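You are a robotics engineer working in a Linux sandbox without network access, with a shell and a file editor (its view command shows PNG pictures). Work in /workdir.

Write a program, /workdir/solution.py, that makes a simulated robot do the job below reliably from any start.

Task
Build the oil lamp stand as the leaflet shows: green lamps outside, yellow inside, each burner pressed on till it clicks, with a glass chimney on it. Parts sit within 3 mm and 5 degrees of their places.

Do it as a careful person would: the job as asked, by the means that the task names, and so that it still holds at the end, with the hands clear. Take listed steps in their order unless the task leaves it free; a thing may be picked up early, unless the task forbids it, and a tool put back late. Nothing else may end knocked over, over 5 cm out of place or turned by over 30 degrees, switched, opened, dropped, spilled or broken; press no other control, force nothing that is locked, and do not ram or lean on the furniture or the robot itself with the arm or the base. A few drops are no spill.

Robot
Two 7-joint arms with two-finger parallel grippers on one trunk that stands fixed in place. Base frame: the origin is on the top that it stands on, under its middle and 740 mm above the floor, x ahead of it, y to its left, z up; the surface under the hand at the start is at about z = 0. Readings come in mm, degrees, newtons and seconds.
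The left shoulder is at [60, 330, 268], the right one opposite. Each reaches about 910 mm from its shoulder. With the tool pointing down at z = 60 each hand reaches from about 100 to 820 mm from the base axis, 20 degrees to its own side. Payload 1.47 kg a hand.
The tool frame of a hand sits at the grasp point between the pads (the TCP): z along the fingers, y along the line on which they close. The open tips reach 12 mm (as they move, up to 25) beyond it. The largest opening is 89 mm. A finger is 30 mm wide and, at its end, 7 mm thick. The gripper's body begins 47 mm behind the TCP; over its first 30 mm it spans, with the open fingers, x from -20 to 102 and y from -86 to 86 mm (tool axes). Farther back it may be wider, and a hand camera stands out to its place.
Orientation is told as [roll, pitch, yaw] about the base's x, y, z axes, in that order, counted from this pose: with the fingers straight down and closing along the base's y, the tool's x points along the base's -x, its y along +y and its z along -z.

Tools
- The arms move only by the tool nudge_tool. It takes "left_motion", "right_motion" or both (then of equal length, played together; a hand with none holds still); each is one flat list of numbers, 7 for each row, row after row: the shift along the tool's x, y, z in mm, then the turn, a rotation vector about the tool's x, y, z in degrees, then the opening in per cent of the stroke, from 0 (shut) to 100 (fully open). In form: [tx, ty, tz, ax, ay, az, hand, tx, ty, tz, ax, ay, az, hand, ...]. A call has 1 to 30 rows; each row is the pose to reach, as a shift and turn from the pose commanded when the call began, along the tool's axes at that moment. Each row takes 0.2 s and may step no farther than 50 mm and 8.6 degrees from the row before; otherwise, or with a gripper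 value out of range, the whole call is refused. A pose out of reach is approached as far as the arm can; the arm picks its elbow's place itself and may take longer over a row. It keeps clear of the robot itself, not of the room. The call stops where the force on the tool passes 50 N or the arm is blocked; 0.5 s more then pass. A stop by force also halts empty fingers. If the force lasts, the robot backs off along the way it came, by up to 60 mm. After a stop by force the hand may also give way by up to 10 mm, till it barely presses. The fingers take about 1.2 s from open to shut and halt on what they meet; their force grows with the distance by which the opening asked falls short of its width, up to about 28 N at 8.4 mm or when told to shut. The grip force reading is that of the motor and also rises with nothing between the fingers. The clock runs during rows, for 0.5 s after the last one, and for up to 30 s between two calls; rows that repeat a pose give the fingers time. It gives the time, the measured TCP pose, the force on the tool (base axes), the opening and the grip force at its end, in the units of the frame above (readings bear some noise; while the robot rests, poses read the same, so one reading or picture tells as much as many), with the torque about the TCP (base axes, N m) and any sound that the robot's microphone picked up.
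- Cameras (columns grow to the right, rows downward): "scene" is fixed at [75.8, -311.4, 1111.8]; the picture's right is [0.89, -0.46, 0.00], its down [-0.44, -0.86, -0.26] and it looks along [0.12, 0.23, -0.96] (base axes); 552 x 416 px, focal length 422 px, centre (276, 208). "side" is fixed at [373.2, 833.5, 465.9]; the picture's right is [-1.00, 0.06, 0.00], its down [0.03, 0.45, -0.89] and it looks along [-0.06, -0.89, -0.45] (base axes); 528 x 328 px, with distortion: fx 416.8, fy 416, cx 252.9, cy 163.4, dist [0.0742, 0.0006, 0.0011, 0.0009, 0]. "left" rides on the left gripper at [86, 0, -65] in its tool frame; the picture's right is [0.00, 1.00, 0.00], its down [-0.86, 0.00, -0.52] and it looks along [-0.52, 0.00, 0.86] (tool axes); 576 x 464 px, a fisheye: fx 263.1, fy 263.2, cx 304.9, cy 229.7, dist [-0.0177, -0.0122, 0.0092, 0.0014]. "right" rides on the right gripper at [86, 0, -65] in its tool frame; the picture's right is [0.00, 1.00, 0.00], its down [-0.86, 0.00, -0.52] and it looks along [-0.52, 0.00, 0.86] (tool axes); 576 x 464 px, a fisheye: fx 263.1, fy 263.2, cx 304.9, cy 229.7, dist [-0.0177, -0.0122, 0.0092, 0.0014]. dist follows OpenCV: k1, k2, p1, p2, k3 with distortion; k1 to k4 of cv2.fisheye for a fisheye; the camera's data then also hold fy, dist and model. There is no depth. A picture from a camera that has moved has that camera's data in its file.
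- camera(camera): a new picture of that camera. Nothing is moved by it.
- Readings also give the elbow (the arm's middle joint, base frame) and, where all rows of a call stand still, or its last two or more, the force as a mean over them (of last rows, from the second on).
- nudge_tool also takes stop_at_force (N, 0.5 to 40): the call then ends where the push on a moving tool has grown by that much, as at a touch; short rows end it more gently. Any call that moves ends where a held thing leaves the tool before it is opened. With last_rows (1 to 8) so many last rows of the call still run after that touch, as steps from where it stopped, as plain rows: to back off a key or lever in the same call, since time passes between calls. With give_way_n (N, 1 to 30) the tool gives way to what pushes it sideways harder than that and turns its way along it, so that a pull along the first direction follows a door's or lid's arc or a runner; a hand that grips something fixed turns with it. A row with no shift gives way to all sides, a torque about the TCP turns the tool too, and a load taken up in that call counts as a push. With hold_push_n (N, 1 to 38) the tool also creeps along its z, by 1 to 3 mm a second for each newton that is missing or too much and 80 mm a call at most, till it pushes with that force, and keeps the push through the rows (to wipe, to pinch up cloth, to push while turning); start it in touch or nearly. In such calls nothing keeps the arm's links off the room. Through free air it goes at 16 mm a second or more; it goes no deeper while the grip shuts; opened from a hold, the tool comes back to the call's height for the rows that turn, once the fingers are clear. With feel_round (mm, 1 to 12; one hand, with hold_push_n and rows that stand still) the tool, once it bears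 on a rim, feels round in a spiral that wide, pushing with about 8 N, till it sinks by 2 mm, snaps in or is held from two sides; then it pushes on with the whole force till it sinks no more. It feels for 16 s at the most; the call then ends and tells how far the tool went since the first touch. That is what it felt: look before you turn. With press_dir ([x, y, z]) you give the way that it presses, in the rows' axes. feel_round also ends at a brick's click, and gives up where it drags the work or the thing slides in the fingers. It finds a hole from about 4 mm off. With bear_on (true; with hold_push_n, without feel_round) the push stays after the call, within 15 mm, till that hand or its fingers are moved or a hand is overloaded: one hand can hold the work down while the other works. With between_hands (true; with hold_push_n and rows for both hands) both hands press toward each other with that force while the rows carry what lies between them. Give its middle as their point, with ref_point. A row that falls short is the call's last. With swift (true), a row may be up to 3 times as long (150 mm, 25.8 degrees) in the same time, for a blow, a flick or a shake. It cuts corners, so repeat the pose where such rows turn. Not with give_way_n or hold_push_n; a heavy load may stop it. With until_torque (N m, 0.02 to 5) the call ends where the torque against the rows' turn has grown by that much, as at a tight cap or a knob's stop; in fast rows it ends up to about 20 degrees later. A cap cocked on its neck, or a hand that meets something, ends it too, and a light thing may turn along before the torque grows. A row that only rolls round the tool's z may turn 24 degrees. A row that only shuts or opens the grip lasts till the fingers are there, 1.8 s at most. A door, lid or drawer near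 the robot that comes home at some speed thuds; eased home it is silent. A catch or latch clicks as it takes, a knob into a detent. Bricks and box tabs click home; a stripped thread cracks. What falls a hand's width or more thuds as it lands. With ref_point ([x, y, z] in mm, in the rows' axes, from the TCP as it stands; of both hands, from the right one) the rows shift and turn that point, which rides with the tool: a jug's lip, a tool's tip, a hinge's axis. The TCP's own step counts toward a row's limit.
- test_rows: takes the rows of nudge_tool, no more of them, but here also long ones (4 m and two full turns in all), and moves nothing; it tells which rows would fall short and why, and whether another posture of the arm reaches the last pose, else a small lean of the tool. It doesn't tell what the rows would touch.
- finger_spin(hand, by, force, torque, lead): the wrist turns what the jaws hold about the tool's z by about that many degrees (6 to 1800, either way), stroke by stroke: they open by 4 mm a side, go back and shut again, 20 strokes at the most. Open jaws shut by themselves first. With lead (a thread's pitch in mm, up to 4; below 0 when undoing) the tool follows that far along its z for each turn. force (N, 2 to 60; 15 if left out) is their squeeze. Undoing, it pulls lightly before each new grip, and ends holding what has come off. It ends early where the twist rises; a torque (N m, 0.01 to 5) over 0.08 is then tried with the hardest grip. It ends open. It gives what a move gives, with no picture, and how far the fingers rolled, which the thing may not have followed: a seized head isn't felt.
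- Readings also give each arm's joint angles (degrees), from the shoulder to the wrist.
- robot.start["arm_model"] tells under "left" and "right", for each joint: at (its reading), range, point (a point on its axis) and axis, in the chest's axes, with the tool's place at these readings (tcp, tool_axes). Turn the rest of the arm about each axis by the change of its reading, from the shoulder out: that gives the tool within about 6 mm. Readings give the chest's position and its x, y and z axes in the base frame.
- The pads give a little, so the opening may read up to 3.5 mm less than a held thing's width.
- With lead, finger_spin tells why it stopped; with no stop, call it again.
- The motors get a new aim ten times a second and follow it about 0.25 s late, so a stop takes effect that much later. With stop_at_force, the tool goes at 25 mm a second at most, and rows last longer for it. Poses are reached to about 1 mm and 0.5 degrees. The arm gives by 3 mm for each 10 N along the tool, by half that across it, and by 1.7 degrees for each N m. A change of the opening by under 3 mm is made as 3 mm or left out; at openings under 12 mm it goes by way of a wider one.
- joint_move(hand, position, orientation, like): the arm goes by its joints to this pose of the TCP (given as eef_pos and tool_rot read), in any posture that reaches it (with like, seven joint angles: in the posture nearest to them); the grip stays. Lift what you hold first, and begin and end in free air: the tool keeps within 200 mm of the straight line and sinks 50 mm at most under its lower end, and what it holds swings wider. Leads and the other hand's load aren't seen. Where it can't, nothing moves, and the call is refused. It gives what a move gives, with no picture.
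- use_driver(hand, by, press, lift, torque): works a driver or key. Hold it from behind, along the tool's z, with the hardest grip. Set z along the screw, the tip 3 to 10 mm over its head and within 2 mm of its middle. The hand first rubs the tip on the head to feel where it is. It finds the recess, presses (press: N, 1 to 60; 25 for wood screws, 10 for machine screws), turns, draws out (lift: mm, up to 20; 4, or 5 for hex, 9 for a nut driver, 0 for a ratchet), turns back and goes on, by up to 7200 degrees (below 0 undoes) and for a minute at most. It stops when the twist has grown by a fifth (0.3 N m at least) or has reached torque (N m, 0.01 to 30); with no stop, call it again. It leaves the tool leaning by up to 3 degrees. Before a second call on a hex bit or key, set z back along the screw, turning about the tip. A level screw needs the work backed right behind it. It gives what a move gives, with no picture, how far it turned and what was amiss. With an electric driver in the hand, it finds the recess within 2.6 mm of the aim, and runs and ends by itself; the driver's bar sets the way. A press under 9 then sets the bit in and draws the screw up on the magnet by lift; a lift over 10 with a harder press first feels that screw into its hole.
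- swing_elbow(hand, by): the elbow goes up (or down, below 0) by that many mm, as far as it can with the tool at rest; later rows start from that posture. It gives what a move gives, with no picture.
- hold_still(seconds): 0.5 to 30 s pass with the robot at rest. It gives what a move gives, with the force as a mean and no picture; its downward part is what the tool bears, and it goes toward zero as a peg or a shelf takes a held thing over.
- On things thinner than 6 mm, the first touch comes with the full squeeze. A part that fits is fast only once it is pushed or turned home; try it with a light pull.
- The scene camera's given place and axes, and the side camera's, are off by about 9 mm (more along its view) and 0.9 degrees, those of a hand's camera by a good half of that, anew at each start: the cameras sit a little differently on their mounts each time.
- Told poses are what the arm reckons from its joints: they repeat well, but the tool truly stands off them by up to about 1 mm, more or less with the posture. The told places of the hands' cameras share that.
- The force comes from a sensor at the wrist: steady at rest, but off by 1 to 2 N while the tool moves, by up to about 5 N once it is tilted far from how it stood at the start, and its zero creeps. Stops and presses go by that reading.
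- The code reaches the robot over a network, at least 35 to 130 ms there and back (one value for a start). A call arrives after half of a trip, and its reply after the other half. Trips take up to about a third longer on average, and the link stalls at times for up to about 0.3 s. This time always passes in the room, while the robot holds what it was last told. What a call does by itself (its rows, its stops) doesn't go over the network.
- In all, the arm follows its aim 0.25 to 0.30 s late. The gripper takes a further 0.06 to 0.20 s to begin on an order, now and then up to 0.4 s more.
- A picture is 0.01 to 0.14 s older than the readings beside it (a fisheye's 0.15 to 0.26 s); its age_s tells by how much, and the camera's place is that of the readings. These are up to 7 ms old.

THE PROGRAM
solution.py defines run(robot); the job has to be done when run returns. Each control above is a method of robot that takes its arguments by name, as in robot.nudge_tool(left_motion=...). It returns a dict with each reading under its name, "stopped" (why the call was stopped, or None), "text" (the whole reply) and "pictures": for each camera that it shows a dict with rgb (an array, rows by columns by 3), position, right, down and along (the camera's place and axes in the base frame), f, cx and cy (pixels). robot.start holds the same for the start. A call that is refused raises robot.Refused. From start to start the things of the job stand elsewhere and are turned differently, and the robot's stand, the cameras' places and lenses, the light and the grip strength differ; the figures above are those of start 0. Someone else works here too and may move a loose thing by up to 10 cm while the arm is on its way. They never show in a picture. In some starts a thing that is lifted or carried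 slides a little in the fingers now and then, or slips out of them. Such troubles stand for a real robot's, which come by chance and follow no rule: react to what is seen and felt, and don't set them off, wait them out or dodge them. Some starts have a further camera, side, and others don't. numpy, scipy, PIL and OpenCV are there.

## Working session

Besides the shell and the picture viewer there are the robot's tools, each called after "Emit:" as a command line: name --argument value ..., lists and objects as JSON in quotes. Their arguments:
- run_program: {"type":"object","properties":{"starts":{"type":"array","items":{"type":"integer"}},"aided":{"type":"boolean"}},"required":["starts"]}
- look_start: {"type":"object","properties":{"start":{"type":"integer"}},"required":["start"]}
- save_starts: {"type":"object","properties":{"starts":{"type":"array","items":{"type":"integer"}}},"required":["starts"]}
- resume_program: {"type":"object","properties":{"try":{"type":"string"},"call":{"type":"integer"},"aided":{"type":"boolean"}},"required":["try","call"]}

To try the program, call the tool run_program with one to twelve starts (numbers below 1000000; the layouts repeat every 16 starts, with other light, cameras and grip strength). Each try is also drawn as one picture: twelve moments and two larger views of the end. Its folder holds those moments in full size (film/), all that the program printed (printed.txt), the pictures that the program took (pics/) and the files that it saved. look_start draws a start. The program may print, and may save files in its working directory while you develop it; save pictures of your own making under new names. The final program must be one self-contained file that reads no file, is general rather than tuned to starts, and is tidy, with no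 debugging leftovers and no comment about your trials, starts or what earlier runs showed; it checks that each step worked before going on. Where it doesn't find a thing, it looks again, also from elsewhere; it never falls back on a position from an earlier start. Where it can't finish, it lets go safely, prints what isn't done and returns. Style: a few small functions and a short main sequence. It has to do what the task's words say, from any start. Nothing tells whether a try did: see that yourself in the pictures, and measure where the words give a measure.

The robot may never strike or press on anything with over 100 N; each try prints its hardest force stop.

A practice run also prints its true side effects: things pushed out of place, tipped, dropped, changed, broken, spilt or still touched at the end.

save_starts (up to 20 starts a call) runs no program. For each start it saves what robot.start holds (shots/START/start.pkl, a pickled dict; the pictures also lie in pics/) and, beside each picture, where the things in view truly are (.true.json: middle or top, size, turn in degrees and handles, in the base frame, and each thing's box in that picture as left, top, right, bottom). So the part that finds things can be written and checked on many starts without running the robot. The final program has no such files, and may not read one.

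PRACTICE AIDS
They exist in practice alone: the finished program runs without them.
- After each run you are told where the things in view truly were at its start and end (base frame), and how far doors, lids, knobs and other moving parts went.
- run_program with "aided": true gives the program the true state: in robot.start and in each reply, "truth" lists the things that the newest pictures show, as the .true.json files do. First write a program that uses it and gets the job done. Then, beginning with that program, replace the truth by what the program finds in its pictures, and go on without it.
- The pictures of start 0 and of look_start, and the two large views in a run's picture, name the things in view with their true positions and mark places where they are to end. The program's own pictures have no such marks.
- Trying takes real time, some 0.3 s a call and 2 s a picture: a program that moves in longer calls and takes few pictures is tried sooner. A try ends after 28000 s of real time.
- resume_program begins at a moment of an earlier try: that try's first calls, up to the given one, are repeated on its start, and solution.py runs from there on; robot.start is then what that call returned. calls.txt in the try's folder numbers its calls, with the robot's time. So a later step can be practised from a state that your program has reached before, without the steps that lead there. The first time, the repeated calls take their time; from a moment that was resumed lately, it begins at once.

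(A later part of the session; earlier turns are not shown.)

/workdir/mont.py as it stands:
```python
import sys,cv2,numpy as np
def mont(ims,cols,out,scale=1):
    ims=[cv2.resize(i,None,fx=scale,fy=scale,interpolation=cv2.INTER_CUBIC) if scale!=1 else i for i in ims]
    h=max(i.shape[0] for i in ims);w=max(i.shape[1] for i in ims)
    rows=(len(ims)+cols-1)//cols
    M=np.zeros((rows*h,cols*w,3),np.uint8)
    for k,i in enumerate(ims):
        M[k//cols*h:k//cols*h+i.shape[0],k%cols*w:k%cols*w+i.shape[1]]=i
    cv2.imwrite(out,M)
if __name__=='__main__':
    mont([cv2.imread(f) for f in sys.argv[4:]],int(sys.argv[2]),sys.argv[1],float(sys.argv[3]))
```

View /workdir/v/a.png

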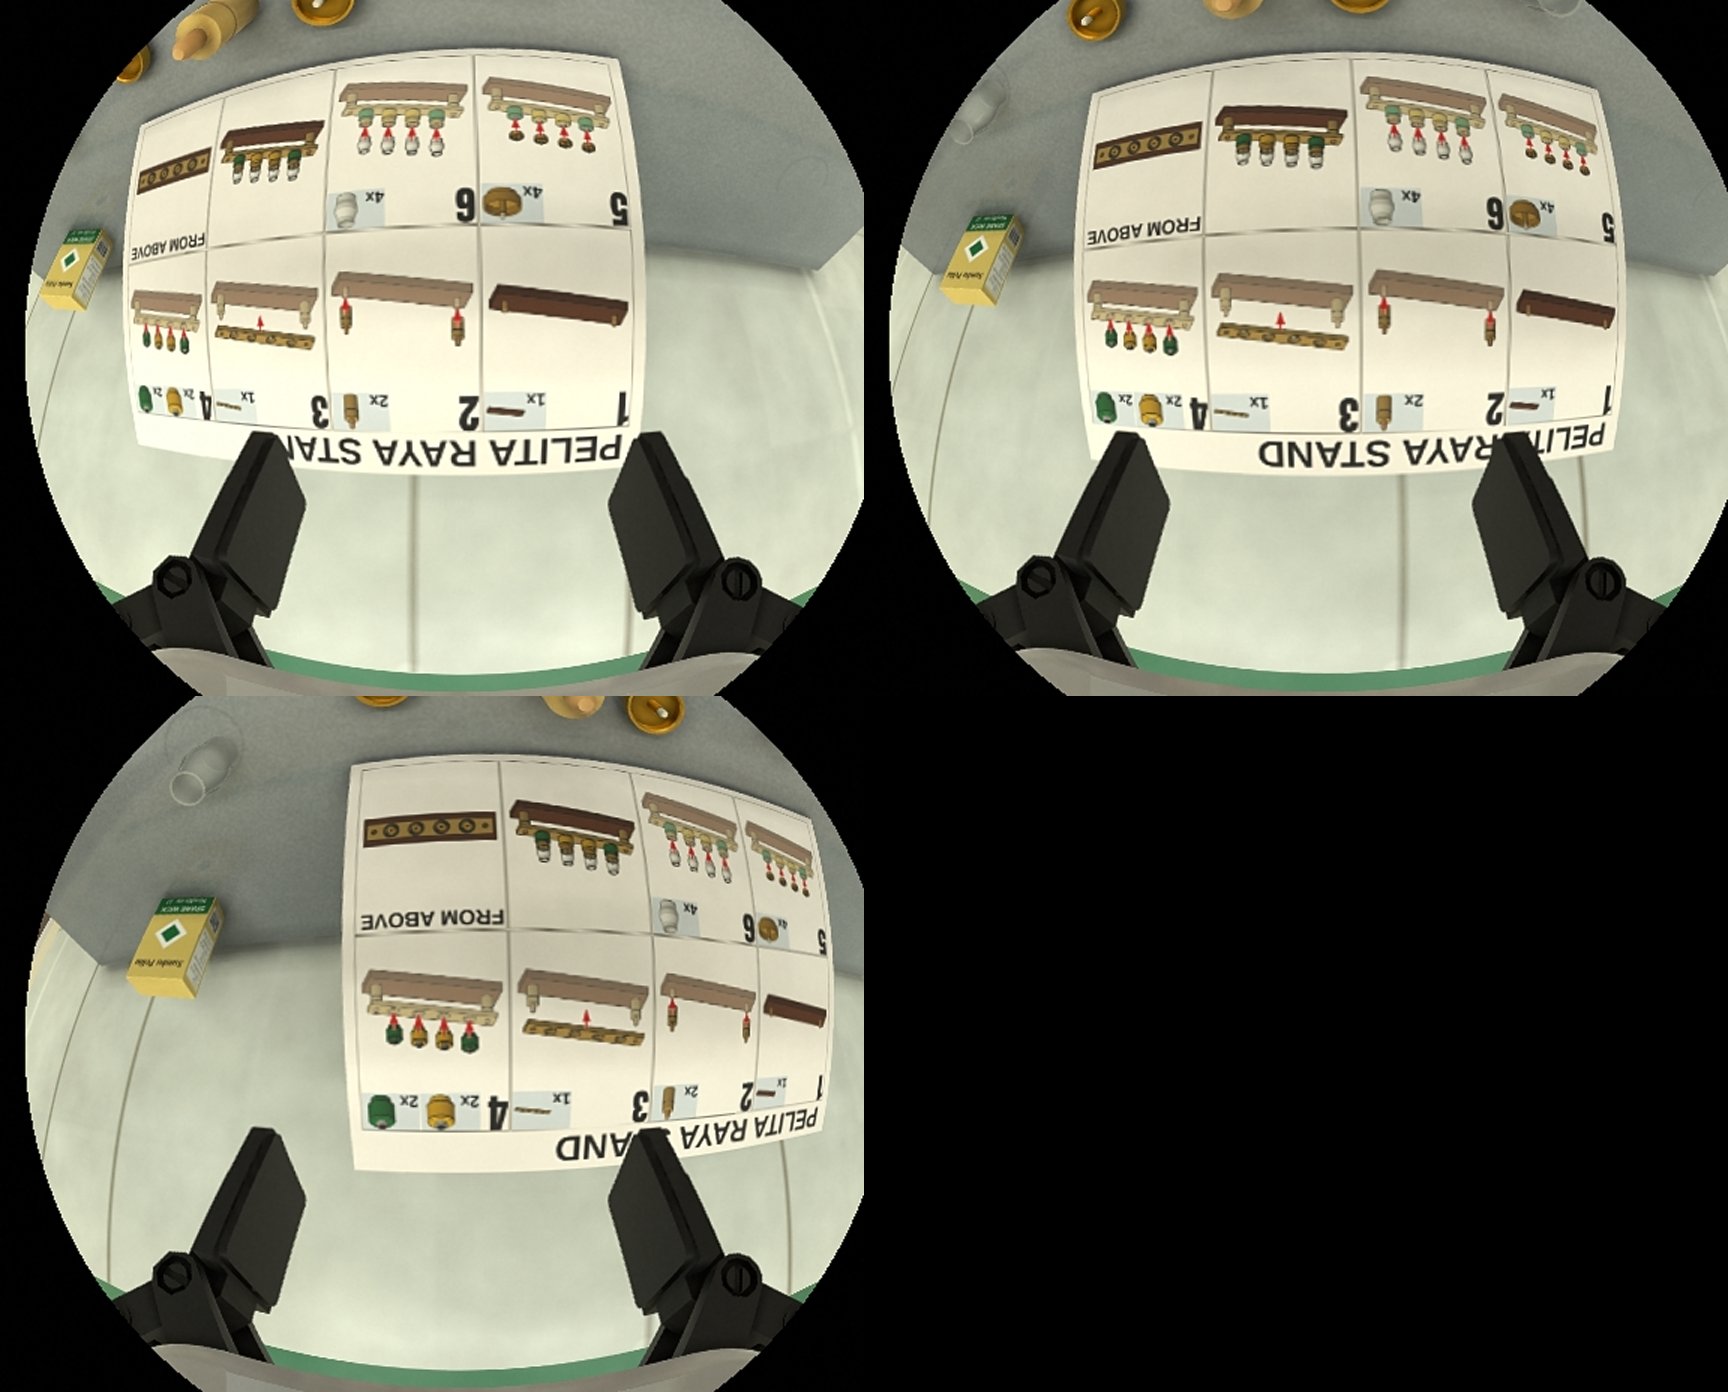

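```bash
cd /workdir; python3 mont.py v/a.png 3 1.1 $(ls runs/002_start1/pics/*left.png | sed -n 5,16p)
```

```text
(no output)
```

View /workdir/v/a.png

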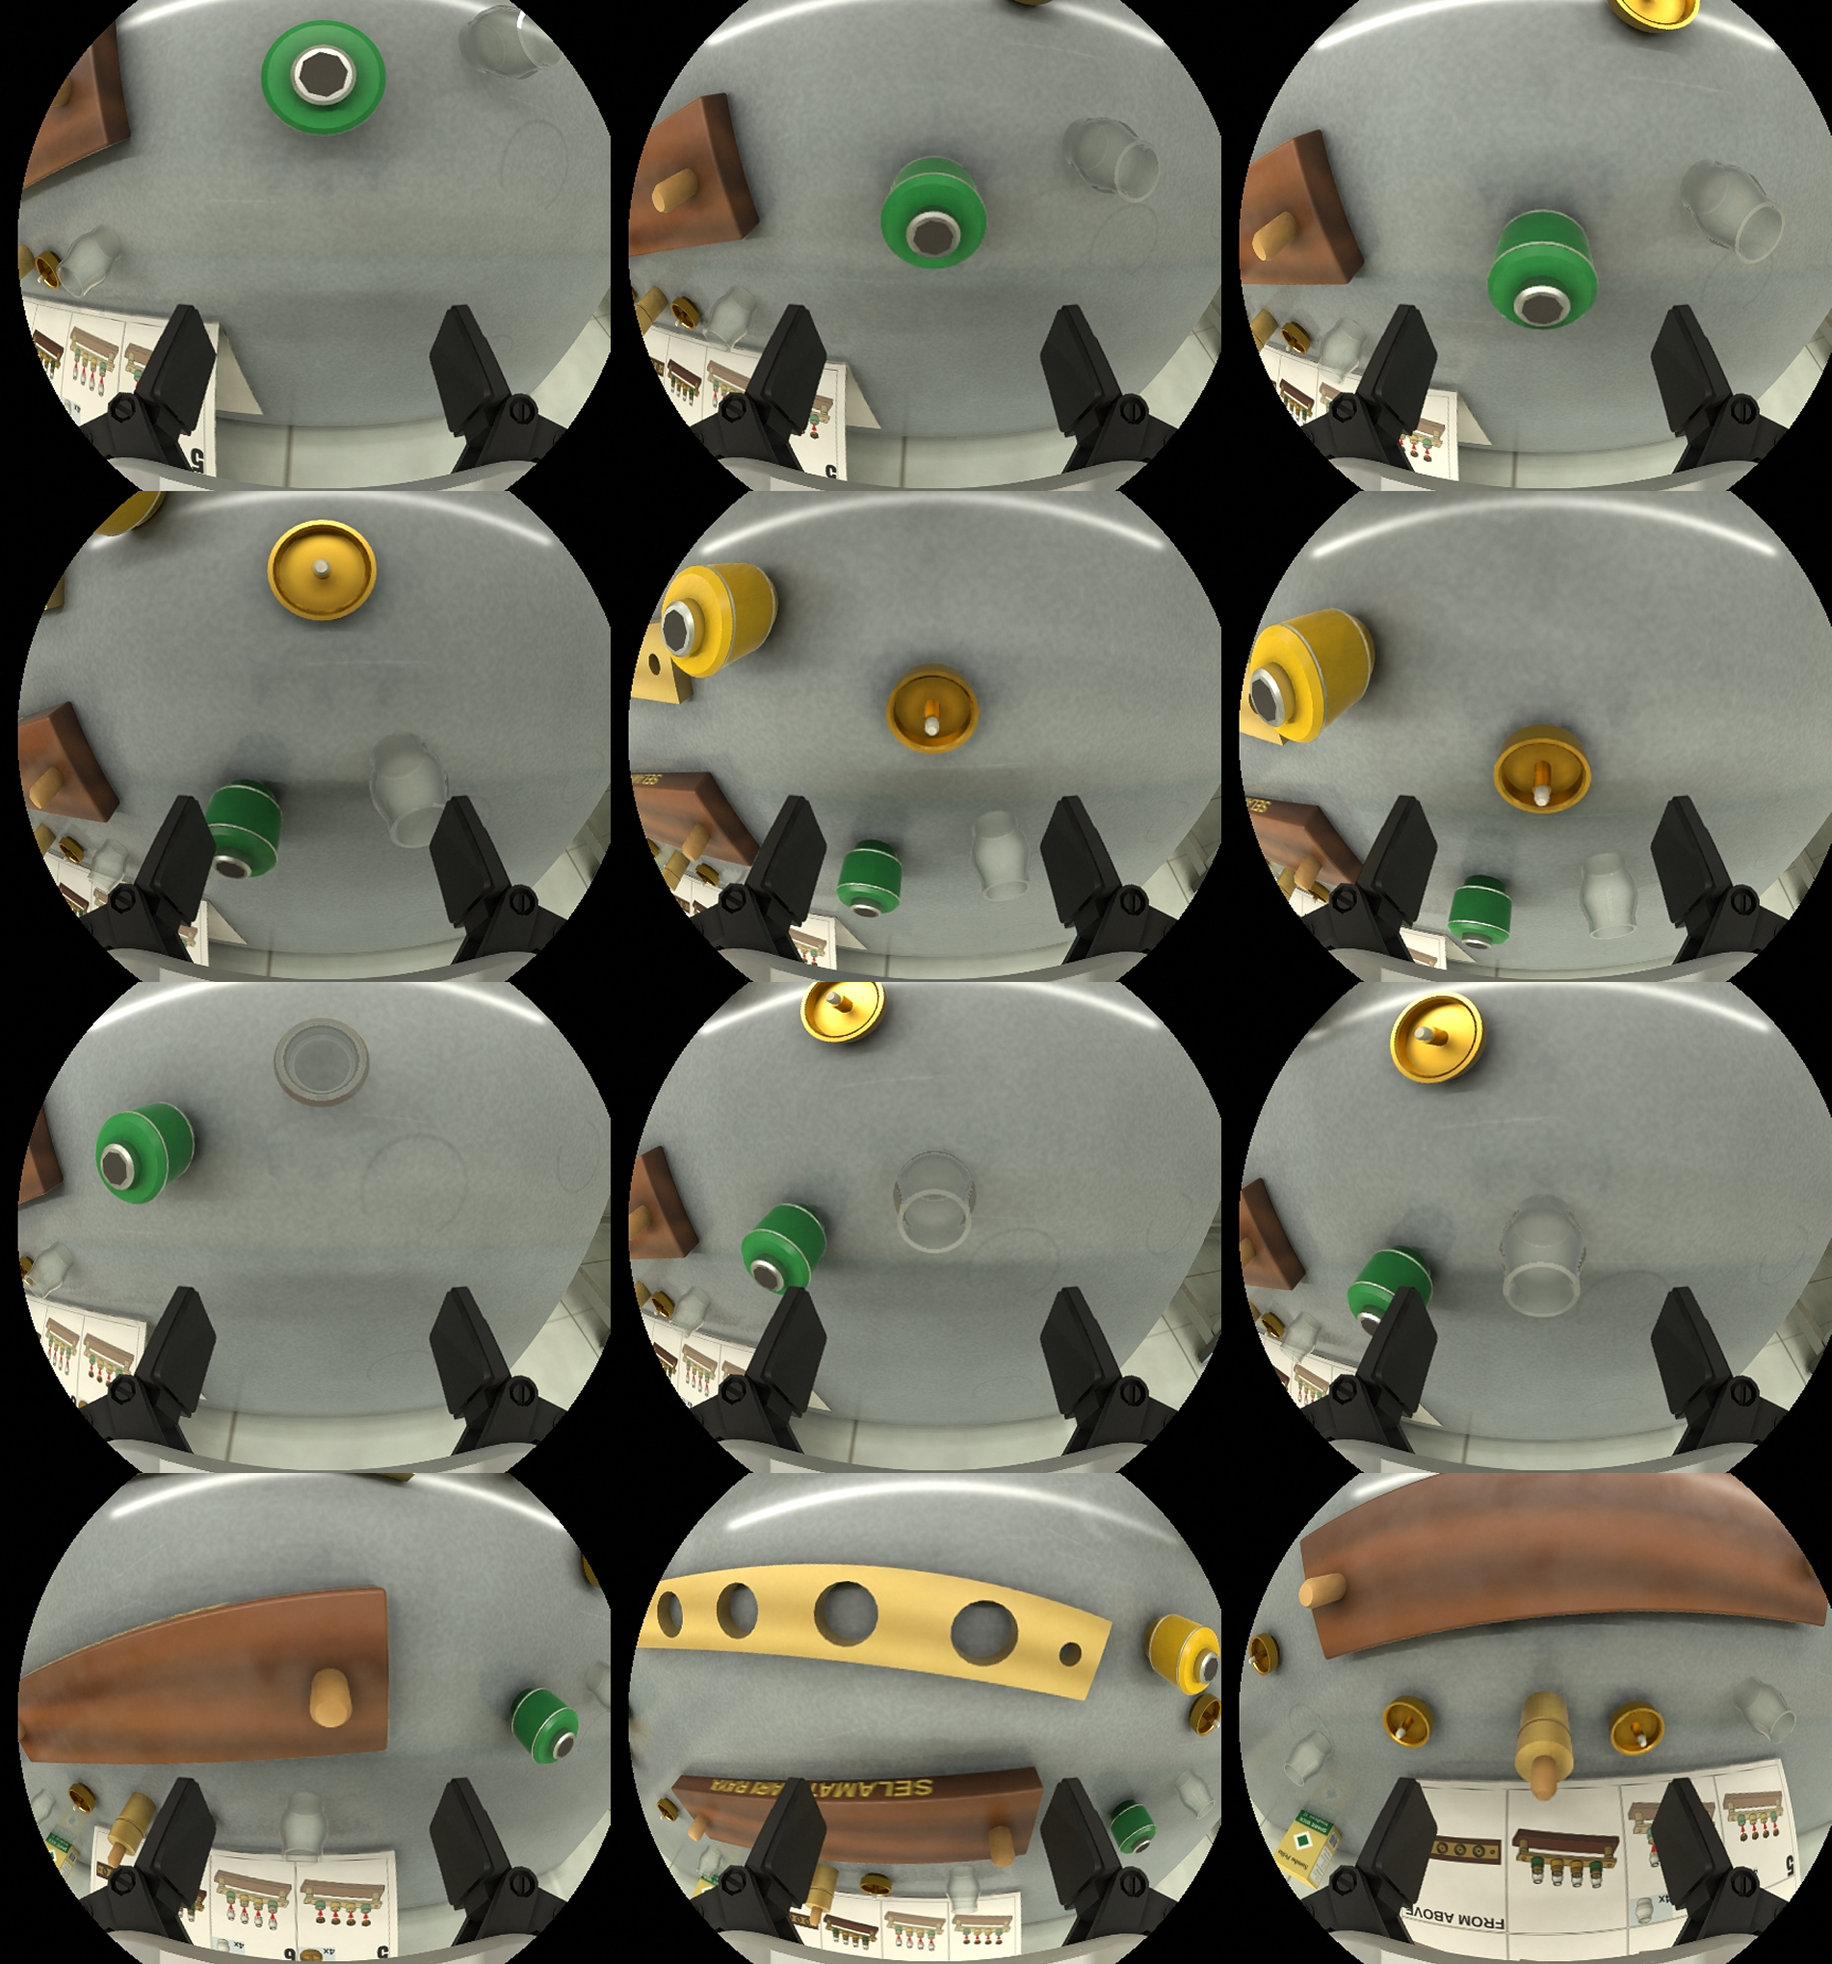

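```bash
cd /workdir; cat > base.py <<'E'
import numpy as np, cv2, time, pickle
from scipy.spatial.transform import Rotation as Rot
R0 = np.diag([-1., 1., -1.])
def rot(rpy): return Rot.from_euler('xyz', rpy, degrees=True).as_matrix() @ R0
def rpy_of(R): return Rot.from_matrix(R@R0).as_euler('xyz',degrees=True)
class B:
    def __init__(s, robot):
        s.r = robot; s.last = dict(robot.start); s.w = {'left':100.,'right':100.}; s.log=[]
        s.cmd={h:s.pose(h) for h in s.w}
    def upd(s, rep):
        s.last.update(rep); return rep
    def pose(s, h): return np.array(s.last[h+'_eef_pos']), rot(s.last[h+'_tool_rot'])
    def go(s,h,p=None,rpy=None,w=None,step=35,astep=7,hold=1,quiet=False,**kw):
        p0,Ra = s.cmd[h]; Rb = Ra if rpy is None else rot(rpy); p=p0 if p is None else np.array(p,float)
        if w is not None: s.w[h]=w
        while True:
            p0,Ra = s.cmd[h]
            d = Ra.T@(p-p0); a = Rot.from_matrix(Ra.T@Rb).as_rotvec(degrees=True)
            n = int(max(1,np.ceil(np.linalg.norm(d)/step),np.ceil(np.linalg.norm(a)/astep)))
            ks=(list(range(1,n+1))+[n]*hold)[:30]
            rows=[list(d*k/n)+list(a*k/n)+[s.w[h]] for k in ks]
            rep=s.upd(s.r.nudge_tool(**{h+'_motion':[float(x) for r in rows for x in r]},**kw))
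            k=ks[-1]
            s.cmd[h]=(p0+Ra@d*k/n, Ra@Rot.from_rotvec(a*k/n,degrees=True).as_matrix())
            if rep['stopped'] or 'hold_push_n' in kw or np.linalg.norm(s.cmd[h][0]-s.pose(h)[0])>6: s.cmd[h]=s.pose(h); break
            if k==n: break
        extra=[l for l in rep['text'].split('\n') if not l.startswith(('left_','right_','chest','clock','left j','right j'))]
        if not quiet: print('go',h,np.round(p,1),None if rpy is None else np.round(rpy,1),'->',rep[h+'_eef_pos'],rep[h+'_tool_rot'],'F',rep[h+'_force'],'w',rep[h+'_width'],rep[h+'_grasp_force'],'t',rep['clock'],extra)
        return rep
    def jm(s,h,p,rpy,like=None):
        kw={} if like is None else {'like':[float(x) for x in like]}
        rep=s.upd(s.r.joint_move(hand=h,position=[float(x) for x in p],orientation=[float(x) for x in rpy],**kw))
        s.cmd[h]=(np.array(p,float),rot(rpy))
        print('jm',h,p,rpy,'->',rep[h+'_eef_pos'],rep[h+'_tool_rot'],rep[h+'_joint angles'],rep['clock'])
        return rep
    def pic(s,c,tag=''):
        rep=s.r.camera(camera=c); s.log.append((tag,c,rep['pictures'][c],{k:v for k,v in s.last.items() if k!='pictures'},rep.get('truth'))); return rep
    def save(s): pickle.dump(s.log,open('log.pkl','wb'))
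E
cat > ex2.py <<'E'
def run(robot):
    b=B(robot); h='right'
    c=robot.start['pictures']['side']; a=c['along']; yaw=np.degrees(np.arctan2(-a[1],-a[0])); el=np.degrees(np.arcsin(-a[2]))
    print(yaw,el)
    b.go('left',[300,400,300],[0,0,40])
    for name,x,y,z,mid in (('post',516,-48,55,44),('tank',324,-377,42,29),('burner',441,-332,27,16),('chim',556,-298,40,28)):
        b.go(h,[x,y,220],[0,0,-40],w=80)
        b.go(h,[x,y,z]); b.pic(h,name+' before')
        b.go(h,w=0,hold=0); b.pic(h,name+' closed')
        b.go(h,[x,y,250]); b.pic(h,name+' lifted')
        R=rot([0,el,yaw]); p=c['position']+140*a-R[:,2]*(z-mid)
        b.go(h,[500,-500,400],[0,0,yaw])
        b.go(h,p,[0,el,yaw],hold=2); b.pic('side',name+' side')
        d=a*np.cos(0.2)-c['down']*np.sin(0.2)
        b.go(h,c['position']+150*d,[0,-60,yaw],hold=2); b.pic('side',name+' under')
        b.go(h,[500,-500,400],[0,0,yaw])
        b.go(h,[x,y,220],[0,0,-40])
        b.go(h,[x,y,z+0.5]); b.go(h,w=80,hold=0)
        b.go(h,[x,y,220])
    b.save()
E
cat base.py ex2.py > solution.py
```

```text
(no output)
```

Emit:
run_program --starts '[1]' --aided true

```text
start 1: the program ran to its end; ended at 109 s after 69 calls; force stops 0; side effects: none; picture: runs/003_start1/film.png
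truly, at the start (base frame, mm): stand foot middle [386.0, -16.0, 30.0], turned -84.0 degrees; bamboo post middle [516.0, -48.0, 44.0], turned -122.0 degrees; bamboo post middle [138.0, -432.0, 44.0], turned -83.0 degrees; bamboo rail middle [189.0, 12.0, 8.0], turned -99.0 degrees; lamp tank middle [255.0, -300.0, 29.0], turned 76.0 degrees; lamp chimney middle [164.0, -250.0, 28.0], turned -127.0 degrees; lamp tank middle [200.0, 272.0, 29.0], turned -16.0 degrees; lamp chimney middle [361.0, 413.0, 28.0], turned -175.0 degrees; lamp tank middle [324.0, -377.0, 29.0], turned -164.0 degrees; lamp chimney middle [497.0, 135.0, 28.0], turned -103.0 degrees; lamp tank middle [396.0, 319.0, 29.0], turned -171.0 degrees; lamp chimney middle [556.0, -298.0, 28.0], turned 75.0 degrees; wick burner middle [524.0, 22.0, 17.0], turned 87.0 degrees; wick burner middle [519.0, -157.0, 17.0], turned 169.0 degrees; wick burner middle [260.0, 368.0, 17.0], turned 154.0 degrees; wick burner middle [441.0, -332.0, 17.0], turned 130.0 degrees
truly, at the end (base frame, mm): stand foot middle [386.0, -16.0, 30.0], turned -84.0 degrees; bamboo post middle [517.0, -48.0, 44.0], turned -121.0 degrees; bamboo post middle [138.0, -432.0, 44.0], turned -83.0 degrees; bamboo rail middle [189.0, 12.0, 8.0], turned -99.0 degrees; lamp tank middle [255.0, -300.0, 29.0], turned 76.0 degrees; lamp chimney middle [164.0, -250.0, 28.0], turned -127.0 degrees; lamp tank middle [200.0, 272.0, 29.0], turned -16.0 degrees; lamp chimney middle [361.0, 413.0, 28.0], turned -175.0 degrees; lamp tank middle [324.0, -377.0, 29.0], turned -164.0 degrees; lamp chimney middle [497.0, 135.0, 28.0], turned -103.0 degrees; lamp tank middle [396.0, 319.0, 29.0], turned -171.0 degrees; lamp chimney middle [556.0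, -299.0, 28.0], turned 74.0 degrees; wick burner middle [524.0, 22.0, 17.0], turned 87.0 degrees; wick burner middle [519.0, -157.0, 17.0], turned 169.0 degrees; wick burner middle [260.0, 368.0, 17.0], turned 154.0 degrees; wick burner middle [442.0, -330.0, 17.0], turned 129.0 degrees
r as the arm can: row 4 (row 4: the arm is stretched; short by 32.0 mm and 4.0 degrees)']
go right [ 534.7 -668.   446.5] [  0.  -60.  -65.4] -> [535.2, -667.8, 446.0] [-0.1, -59.7, -65.6] F [-0.1, 0.6, 0.1] w 42.9 27.4 t 71.9 []
go right [ 500. -500.  400.] [  0.    0.  -65.4] -> [500.3, -499.5, 400.8] [0.2, 0.0, -65.4] F [0.3, 0.1, -0.3] w 42.9 26.7 t 74.7 []
go right [ 441. -332.  220.] [  0   0 -40] -> [441.6, -330.5, 220.6] [0.3, 0.1, -40.0] F [0.4, 0.0, -0.1] w 42.9 27.1 t 77.0 []
go right [ 441.  -332.    27.5] None -> [442.2, -330.3, 28.4] [0.4, 0.1, -40.0] F [0.2, 0.0, 0.2] w 42.9 27.1 t 79.2 []
go right [ 441.  -332.    27.5] None -> [442.2, -330.4, 28.4] [0.4, 0.1, -40.0] F [0.0, 0.1, 0.4] w 71.5 0.0 t 80.3 []
go right [ 441. -332.  220.] None -> [441.4, -331.3, 221.1] [0.4, 0.1, -40.0] F [0.3, -0.4, -0.1] w 71.5 0.1 t 82.4 []
go right [ 556. -298.  220.] [  0   0 -40] -> [556.1, -297.9, 221.4] [0.3, 0.2, -40.1] F [-0.1, -0.1, 0.8] w 71.5 0.0 t 84.7 []
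go right [ 556. -298.   40.] None -> [557.5, -296.0, 42.0] [0.3, 0.2, -40.1] F [0.2, 0.1, 0.3] w 71.5 0.1 t 87.5 []
go right [ 556. -298.   40.] None -> [557.4, -296.1, 41.9] [0.2, 0.2, -40.1] F [0.0, 0.0, 0.6] w 40.0 28.0 t 89.1 []
go right [ 556. -298.  250.] None -> [556.8, -297.2, 251.2] [0.2, 0.2, -40.1] F [0.1, 0.2, 0.1] w 40.0 27.8 t 91.2 []
go right [ 500. -500.  400.] [  0.    0.  -65.4] -> [500.5, -499.4, 400.4] [0.3, 0.1, -65.2] F [0.3, 0.8, -0.1] w 40.0 27.7 t 93.6 []
go right [ 545.2 -690.9  433.8] [  0.   27.  -65.4] -> [523.3, -595.6, 416.5] [0.3, 13.8, -65.3] F [0.1, -0.3, 0.1] w 40.0 27.5 t 95.3 ['right hand out of reach, approached as far as the arm can: row 4 (row 4: the arm is stretched; short by 33.0 mm and 4.0 degrees)']
go right [ 534.7 -668.   446.5] [  0.  -60.  -65.4] -> [534.5, -667.8, 446.0] [-0.6, -60.0, -65.2] F [0.0, 0.1, 0.1] w 40.0 27.8 t 98.8 []
go right [ 500. -500.  400.] [  0.    0.  -65.4] -> [499.8, -500.1, 400.7] [0.0, -0.2, -65.3] F [0.3, -0.2, 0.0] w 40.0 28.4 t 101.4 []
go right [ 556. -298.  220.] [  0   0 -40] -> [555.3, -297.9, 219.6] [0.0, 0.0, -40.2] F [-0.1, 0.0, -0.1] w 40.0 28.8 t 103.9 []
go right [ 556.  -298.    40.5] None -> [556.4, -297.5, 41.7] [-0.1, 0.1, -40.2] F [0.2, -1.1, 4.7] w 40.0 28.2 t 105.9 []
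go right [ 556.  -298.    40.5] None -> [555.1, -298.2, 40.6] [-0.1, 0.1, -40.2] F [0.3, 0.2, 0.7] w 70.7 0.0 t 107.3 []
go right [ 556. -298.  220.] None -> [555.3, -297.6, 220.3] [-0.1, 0.1, -40.1] F [0.0, -0.2, 0.2] w 71.2 0.1 t 109.3 []
```

```bash
cd /workdir; sed -n 1,28p runs/003_start1/printed.txt | cut -c1-210; python3 - <<'E'
import pickle,cv2
from mont import mont
L=pickle.load(open('runs/003_start1/log.pkl','rb'))
ims=[l[2]['rgb'][:,:,::-1] for l in L if l[1]=='side']
mont(ims,4,'v/a.png',0.9)
ims=[l[2]['rgb'][130:,150:460,::-1] for l in L if 'lifted' in l[0]]
mont(ims,4,'v/b.png',1.5)
E
```

```text
-65.40175866789772 26.96203458225649
go left [300. 400. 300.] [ 0  0 40] -> [298.8, 399.8, 299.5] [0.0, 0.1, 40.0] F [-0.1, 0.0, 0.1] w 88.8 0.0 t 2.3 []
go right [516. -48. 220.] [  0   0 -40] -> [516.1, -48.1, 220.1] [0.1, -0.1, -40.1] F [-0.3, 0.1, 0.0] w 70.7 0.1 t 4.5 []
go right [516. -48.  55.] None -> [515.7, -48.4, 54.7] [0.1, -0.1, -40.1] F [-0.1, -0.2, 0.2] w 70.7 0.0 t 6.3 []
go right [516. -48.  55.] None -> [515.8, -48.3, 55.0] [0.1, -0.1, -40.1] F [-0.3, 0.0, 0.7] w 33.9 27.5 t 7.9 []
go right [516. -48. 250.] None -> [515.7, -47.6, 250.4] [0.2, -0.1, -40.1] F [0.2, -0.2, -0.5] w 33.9 28.2 t 10.0 []
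go right [ 500. -500.  400.] [  0.    0.  -65.4] -> [499.9, -500.5, 400.3] [-0.1, -0.2, -65.3] F [-0.1, 0.4, -0.2] w 33.9 28.0 t 13.6 []
go right [ 545.  -690.5  432.9] [  0.   27.  -65.4] -> [522.6, -596.8, 416.3] [0.1, 13.6, -65.2] F [-0.2, -0.1, -0.3] w 33.9 28.0 t 15.3 ['right hand out of reach, approached as far as the arm can: row 4 (row 4
go right [ 534.7 -668.   446.5] [  0.  -60.  -65.4] -> [534.5, -667.3, 446.8] [0.1, -60.1, -65.8] F [-0.3, 0.3, -0.5] w 33.9 27.7 t 18.6 []
go right [ 500. -500.  400.] [  0.    0.  -65.4] -> [500.0, -499.4, 400.8] [0.0, 0.0, -65.7] F [-0.1, -0.2, -0.4] w 33.9 27.7 t 21.3 []
go right [516. -48. 220.] [  0   0 -40] -> [517.5, -47.5, 219.8] [-0.2, 0.0, -40.0] F [-0.2, 0.2, -0.1] w 33.9 28.5 t 24.8 []
go right [516.  -48.   55.5] None -> [517.7, -47.7, 55.1] [-0.2, 0.0, -40.0] F [0.0, 0.3, -0.3] w 33.9 28.2 t 26.6 []
go right [516.  -48.   55.5] None -> [517.3, -47.7, 56.1] [-0.2, 0.0, -40.0] F [-0.2, 0.2, 0.2] w 71.2 0.1 t 28.0 []
go right [516. -48. 220.] None -> [517.8, -47.8, 220.3] [-0.1, 0.0, -40.0] F [-0.4, 0.0, 0.0] w 71.2 0.0 t 29.8 []
go right [ 324. -377.  220.] [  0   0 -40] -> [324.2, -376.3, 220.1] [0.0, 0.0, -40.2] F [0.0, 0.2, 0.2] w 71.2 0.0 t 32.8 []
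go right [ 324. -377.   42.] None -> [324.4, -375.9, 42.0] [-0.1, 0.0, -40.1] F [0.2, -0.2, 0.4] w 71.2 0.1 t 34.7 []
go right [ 324. -377.   42.] None -> [324.4, -376.1, 42.1] [-0.1, -0.1, -40.2] F [0.1, 0.0, 0.9] w 47.2 27.3 t 36.7 []
go right [ 324. -377.  250.] None -> [324.2, -375.6, 250.2] [-0.1, 0.0, -40.2] F [-0.1, 0.2, -0.3] w 47.2 27.1 t 38.8 []
go right [ 500. -500.  400.] [  0.    0.  -65.4] -> [500.7, -499.8, 400.4] [0.2, 0.1, -65.5] F [-0.1, 0.6, -0.4] w 47.2 27.1 t 41.2 []
go right [ 545.4 -691.3  434.7] [  0.   27.  -65.4] -> [522.6, -595.4, 417.6] [0.0, 13.5, -65.5] F [-0.4, -0.1, -0.4] w 47.2 27.4 t 42.8 ['right hand out of reach, approached as far as the arm can: row 4 (row 4
go right [ 534.7 -668.   446.5] [  0.  -60.  -65.4] -> [534.5, -667.9, 446.2] [-0.3, -60.0, -65.3] F [-0.1, -0.1, -0.2] w 47.2 27.4 t 46.0 []
go right [ 500. -500.  400.] [  0.    0.  -65.4] -> [499.8, -499.8, 400.0] [0.1, 0.2, -65.3] F [-0.1, 0.0, -0.1] w 47.2 27.3 t 48.7 []
go right [ 324. -377.  220.] [  0   0 -40] -> [323.4, -376.6, 219.2] [0.0, -0.1, -40.1] F [0.1, 0.1, 0.2] w 47.2 27.0 t 51.2 []
go right [ 324.  -377.    42.5] None -> [323.7, -376.9, 42.2] [-0.1, 0.0, -40.1] F [0.1, 0.1, -0.1] w 47.2 27.8 t 53.2 []
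go right [ 324.  -377.    42.5] None -> [323.9, -377.0, 42.1] [-0.1, -0.1, -40.1] F [-0.2, 0.1, 0.2] w 70.7 0.1 t 54.6 []
go right [ 324. -377.  220.] None -> [323.0, -377.1, 219.9] [0.0, -0.1, -40.1] F [-0.1, -0.1, 0.1] w 70.7 0.1 t 56.6 []
go right [ 441. -332.  220.] [  0   0 -40] -> [441.3, -331.5, 219.7] [-0.1, 0.0, -40.0] F [0.3, 0.0, 0.3] w 70.7 0.0 t 58.2 []
go right [ 441. -332.   27.] None -> [441.4, -332.1, 26.4] [0.0, 0.0, -40.1] F [0.1, -0.2, 0.1] w 70.7 0.0 t 60.1 []
```

View /workdir/v/a.png

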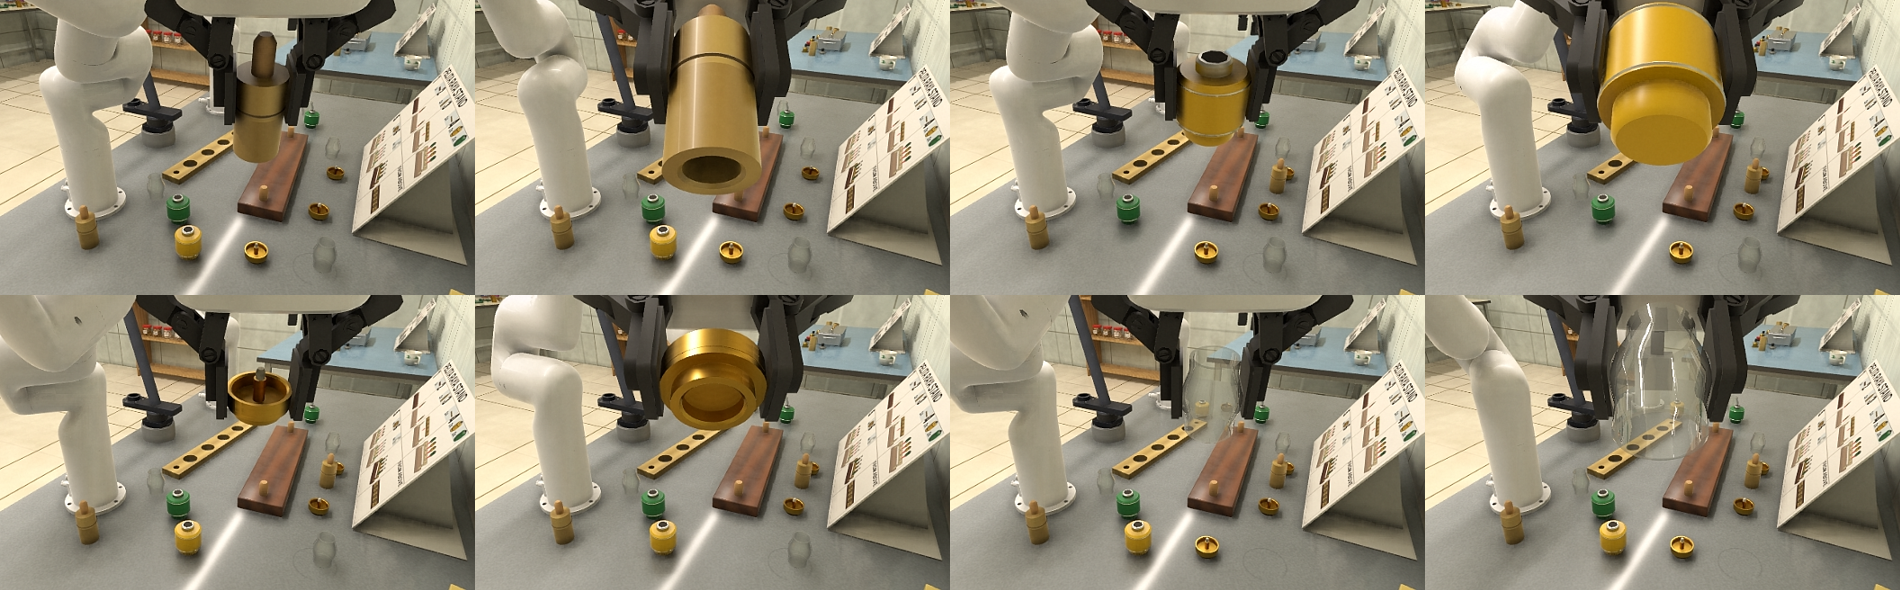

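View /workdir/v/b.png

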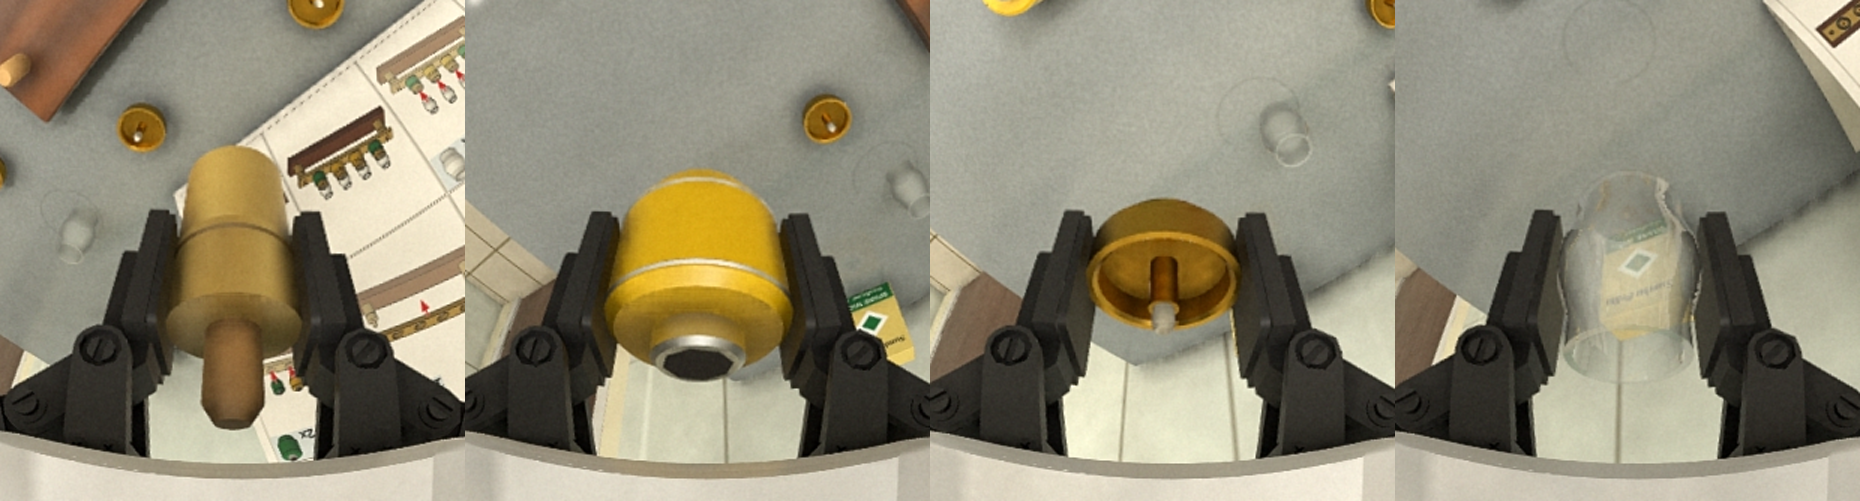

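```bash
cd /workdir; cat >> base.py <<'E'
SH={'left':np.array([60.,330.]),'right':np.array([60.,-330.])}; SG={'left':1,'right':-1}
def polar_pose(h,q):
    r,az,z,rel,pitch=q; s=SG[h]
    p=np.array([*(SH[h]+r*np.array([np.cos(np.radians(az)),s*np.sin(np.radians(az))])),z])
    return p,rot([0,pitch,s*(az+rel)])
def to_polar(h,p,R):
    s=SG[h]; d=p[:2]-SH[h]; az=np.degrees(np.arctan2(s*d[1],d[0])); e=rpy_of(R)
    return np.array([np.hypot(*d),az,p[2],(s*e[2]-az)%360,e[1]])
def rel_rows(start,poses,w):
    p0,Ra=start
    return [float(x) for p,R in poses for x in [*(Ra.T@(p-p0)),*Rot.from_matrix(Ra.T@R).as_rotvec(degrees=True),w]]
def swing(b,h,q,quiet=False):
    q0=to_polar(h,*b.cmd[h]); q=np.array(q,float)
    n=int(np.ceil(max(1,np.hypot(np.linalg.norm((q-q0)[[0,2]]),np.radians(abs(q[1]-q0[1]))*max(q[0],q0[0]))/40,np.hypot(q[1]+q[3]-q0[1]-q0[3],q[4]-q0[4])/7.5)))
    poses=[polar_pose(h,q0+(q-q0)*k/n) for k in list(range(1,n+1))+[n]]
    for i in range(0,len(poses),20):
        P=poses[i:i+20]
        rep=b.upd(b.r.nudge_tool(**{h+'_motion':rel_rows(b.cmd[h],P,b.w[h])})); b.cmd[h]=P[-1]
        extra=[l for l in rep['text'].split('\n') if not l.startswith(('left_','right_','chest','clock','left j','right j'))]
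        if extra: b.cmd[h]=b.pose(h); break
    if not quiet: print('sw',h,q,'->',np.round(to_polar(h,*b.pose(h)),1),rep[h+'_joint angles'],rep['clock'],extra)
    return not extra
E
cat > ex3.py <<'E'
def run(robot):
    b=B(robot)
    swing(b,'right',[330,50,320,90,0])
    h='left'
    for az in (-60,-30,0,35,70,105):
        swing(b,h,[380,az,320,90,0]); b.pic(h,'survey')
    swing(b,h,[330,50,320,90,0])
    h='right'
    for az in (-60,-30,0,35,70,105):
        swing(b,h,[380,az,320,90,0]); b.pic(h,'survey')
    swing(b,h,[330,50,320,90,0]); b.pic('scene'); b.pic('side')
    first=True
    for rel in (15,45,90,135,180):
      for pitch in (0,-15,15,-30):
        for r in (220,190,160,130,100):
            qs=[[330,50,320,rel,0],[260,50,220,rel,pitch],[r,50,220,rel,pitch],[r,50,30,rel,pitch]]
            rep=robot.test_rows(right_motion=rel_rows(b.cmd[h],[polar_pose(h,q) for q in qs],70))
            if first: print(rep); first=False
            print(rel,pitch,r,rep['text'].replace('\n',' | ')[:400])
    b.save()
E
cat base.py ex3.py > solution.py
```

```text
(no output)
```

Emit:
run_program --starts '[4]' --aided true

```text
start 4: the program ran to its end; ended at 30 s after 129 calls; force stops 5, the hardest at 74 N; side effects: none; picture: runs/004_start4/film.png
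truly, at the start (base frame, mm): stand foot middle [426.0, 74.0, 30.0], turned 69.0 degrees; bamboo post middle [771.0, 498.0, 44.0], turned 89.0 degrees; bamboo post middle [312.0, -233.0, 44.0], turned 20.0 degrees; bamboo rail middle [319.0, 239.0, 8.0], turned -131.0 degrees; lamp tank middle [29.0, -104.0, 29.0], turned -165.0 degrees; lamp chimney middle [103.0, 107.0, 28.0], turned -113.0 degrees; lamp tank middle [708.0, 202.0, 29.0], turned 21.0 degrees; lamp chimney middle [592.0, 314.0, 28.0], turned -161.0 degrees; lamp tank middle [-42.0, -154.0, 29.0], turned 46.0 degrees; lamp chimney middle [479.0, 426.0, 28.0], turned 34.0 degrees; lamp tank middle [623.0, 436.0, 29.0], turned 147.0 degrees; lamp chimney middle [134.0, 29.0, 28.0], turned -13.0 degrees; wick burner middle [430.0, 517.0, 17.0], turned 21.0 degrees; wick burner middle [225.0, -204.0, 17.0], turned -31.0 degrees; wick burner middle [178.0, 274.0, 17.0], turned 101.0 degrees; wick burner middle [196.0, -288.0, 17.0], turned -54.0 degrees
truly, at the end (base frame, mm): stand foot middle [426.0, 74.0, 30.0], turned 69.0 degrees; bamboo post middle [771.0, 498.0, 44.0], turned 89.0 degrees; bamboo post middle [312.0, -233.0, 44.0], turned 20.0 degrees; bamboo rail middle [319.0, 239.0, 8.0], turned -131.0 degrees; lamp tank middle [29.0, -104.0, 29.0], turned -165.0 degrees; lamp chimney middle [103.0, 107.0, 28.0], turned -113.0 degrees; lamp tank middle [708.0, 202.0, 29.0], turned 21.0 degrees; lamp chimney middle [592.0, 314.0, 28.0], turned -161.0 degrees; lamp tank middle [-42.0, -154.0, 29.0], turned 46.0 degrees; lamp chimney middle [479.0, 426.0, 28.0], turned 34.0 degrees; lamp tank middle [623.0, 436.0, 29.0], turned 147.0 degrees; lamp chimney middle [134.0, 29.0, 28.0], turned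 -13.0 degrees; wick burner middle [430.0, 517.0, 17.0], turned 21.0 degrees; wick burner middle [225.0, -204.0, 17.0], turned -31.0 degrees; wick burner middle [178.0, 274.0, 17.0], turned 101.0 degrees; wick burner middle [196.0, -288.0, 17.0], turned -54.0 degrees
 3: the arm would meet the robot's body; short by 14.0 mm and 0.0 degrees; no clear posture reaches the last pose from here)
180 0 220 every row is in reach
180 0 190 every row is in reach
180 0 160 right hand would fall short: row 4 (row 4: joint 2, 4 at its end (1 is at the shoulder); short by 45.0 mm and 0.0 degrees; another posture of the arm reaches the last pose)
180 0 130 right hand would fall short: row 4 (row 4: the arm would meet the robot's body; short by 116.0 mm and 0.0 degrees; no clear posture reaches the last pose from here; it does with the tool turned by [1.0, 15.0, 0.0] degrees about the base axes)
180 0 100 right hand would fall short: row 3, 4 (row 3: the arm would meet the robot's body; short by 24.0 mm and 0.0 degrees; no clear posture reaches the last pose from here; it does with the tool turned by [3.0, 30.0, 0.0] degrees about the base axes)
180 -15 220 every row is in reach
180 -15 190 every row is in reach
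180 -15 160 every row is in reach
180 -15 130 every row is in reach
180 -15 100 right hand would fall short: row 4 (row 4: the arm would meet the robot's body; short by 178.0 mm and 0.0 degrees; no clear posture reaches the last pose from here; it does with the tool turned by [2.0, 15.0, 3.0] degrees about the base axes)
180 15 220 right hand would fall short: row 4 (row 4: joint 2, 4 at its end (1 is at the shoulder); short by 76.0 mm and 0.0 degrees; another posture of the arm reaches the last pose)
180 15 190 right hand would fall short: row 4 (row 4: joint 2, 4 at its end (1 is at the shoulder); short by 112.0 mm and 0.0 degrees; another posture of the arm reaches the last pose)
180 15 160 right hand would fall short: row 4 (row 4: the arm would meet the robot's body; short by 154.0 mm and 0.0 degrees; no clear posture reaches the last pose from here; it does with the tool turned by [9.0, -11.0, 4.0] degrees about the base axes)
180 15 130 right hand would fall short: row 3, 4 (row 3: the arm would meet the robot's body; short by 22.0 mm and 0.0 degrees; no clear posture reaches the last pose from here; it does with the tool turned by [3.0, 29.0, -5.0] degrees about the base axes)
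180 15 100 right hand would fall short: row 3, 4 (row 3: the arm would meet the robot's body; short by 51.0 mm and 0.0 degrees; no clear posture reaches the last pose from here)
180 -30 220 every row is in reach
180 -30 190 every row is in reach
180 -30 160 every row is in reach
180 -30 130 every row is in reach
180 -30 100 every row is in reach
```

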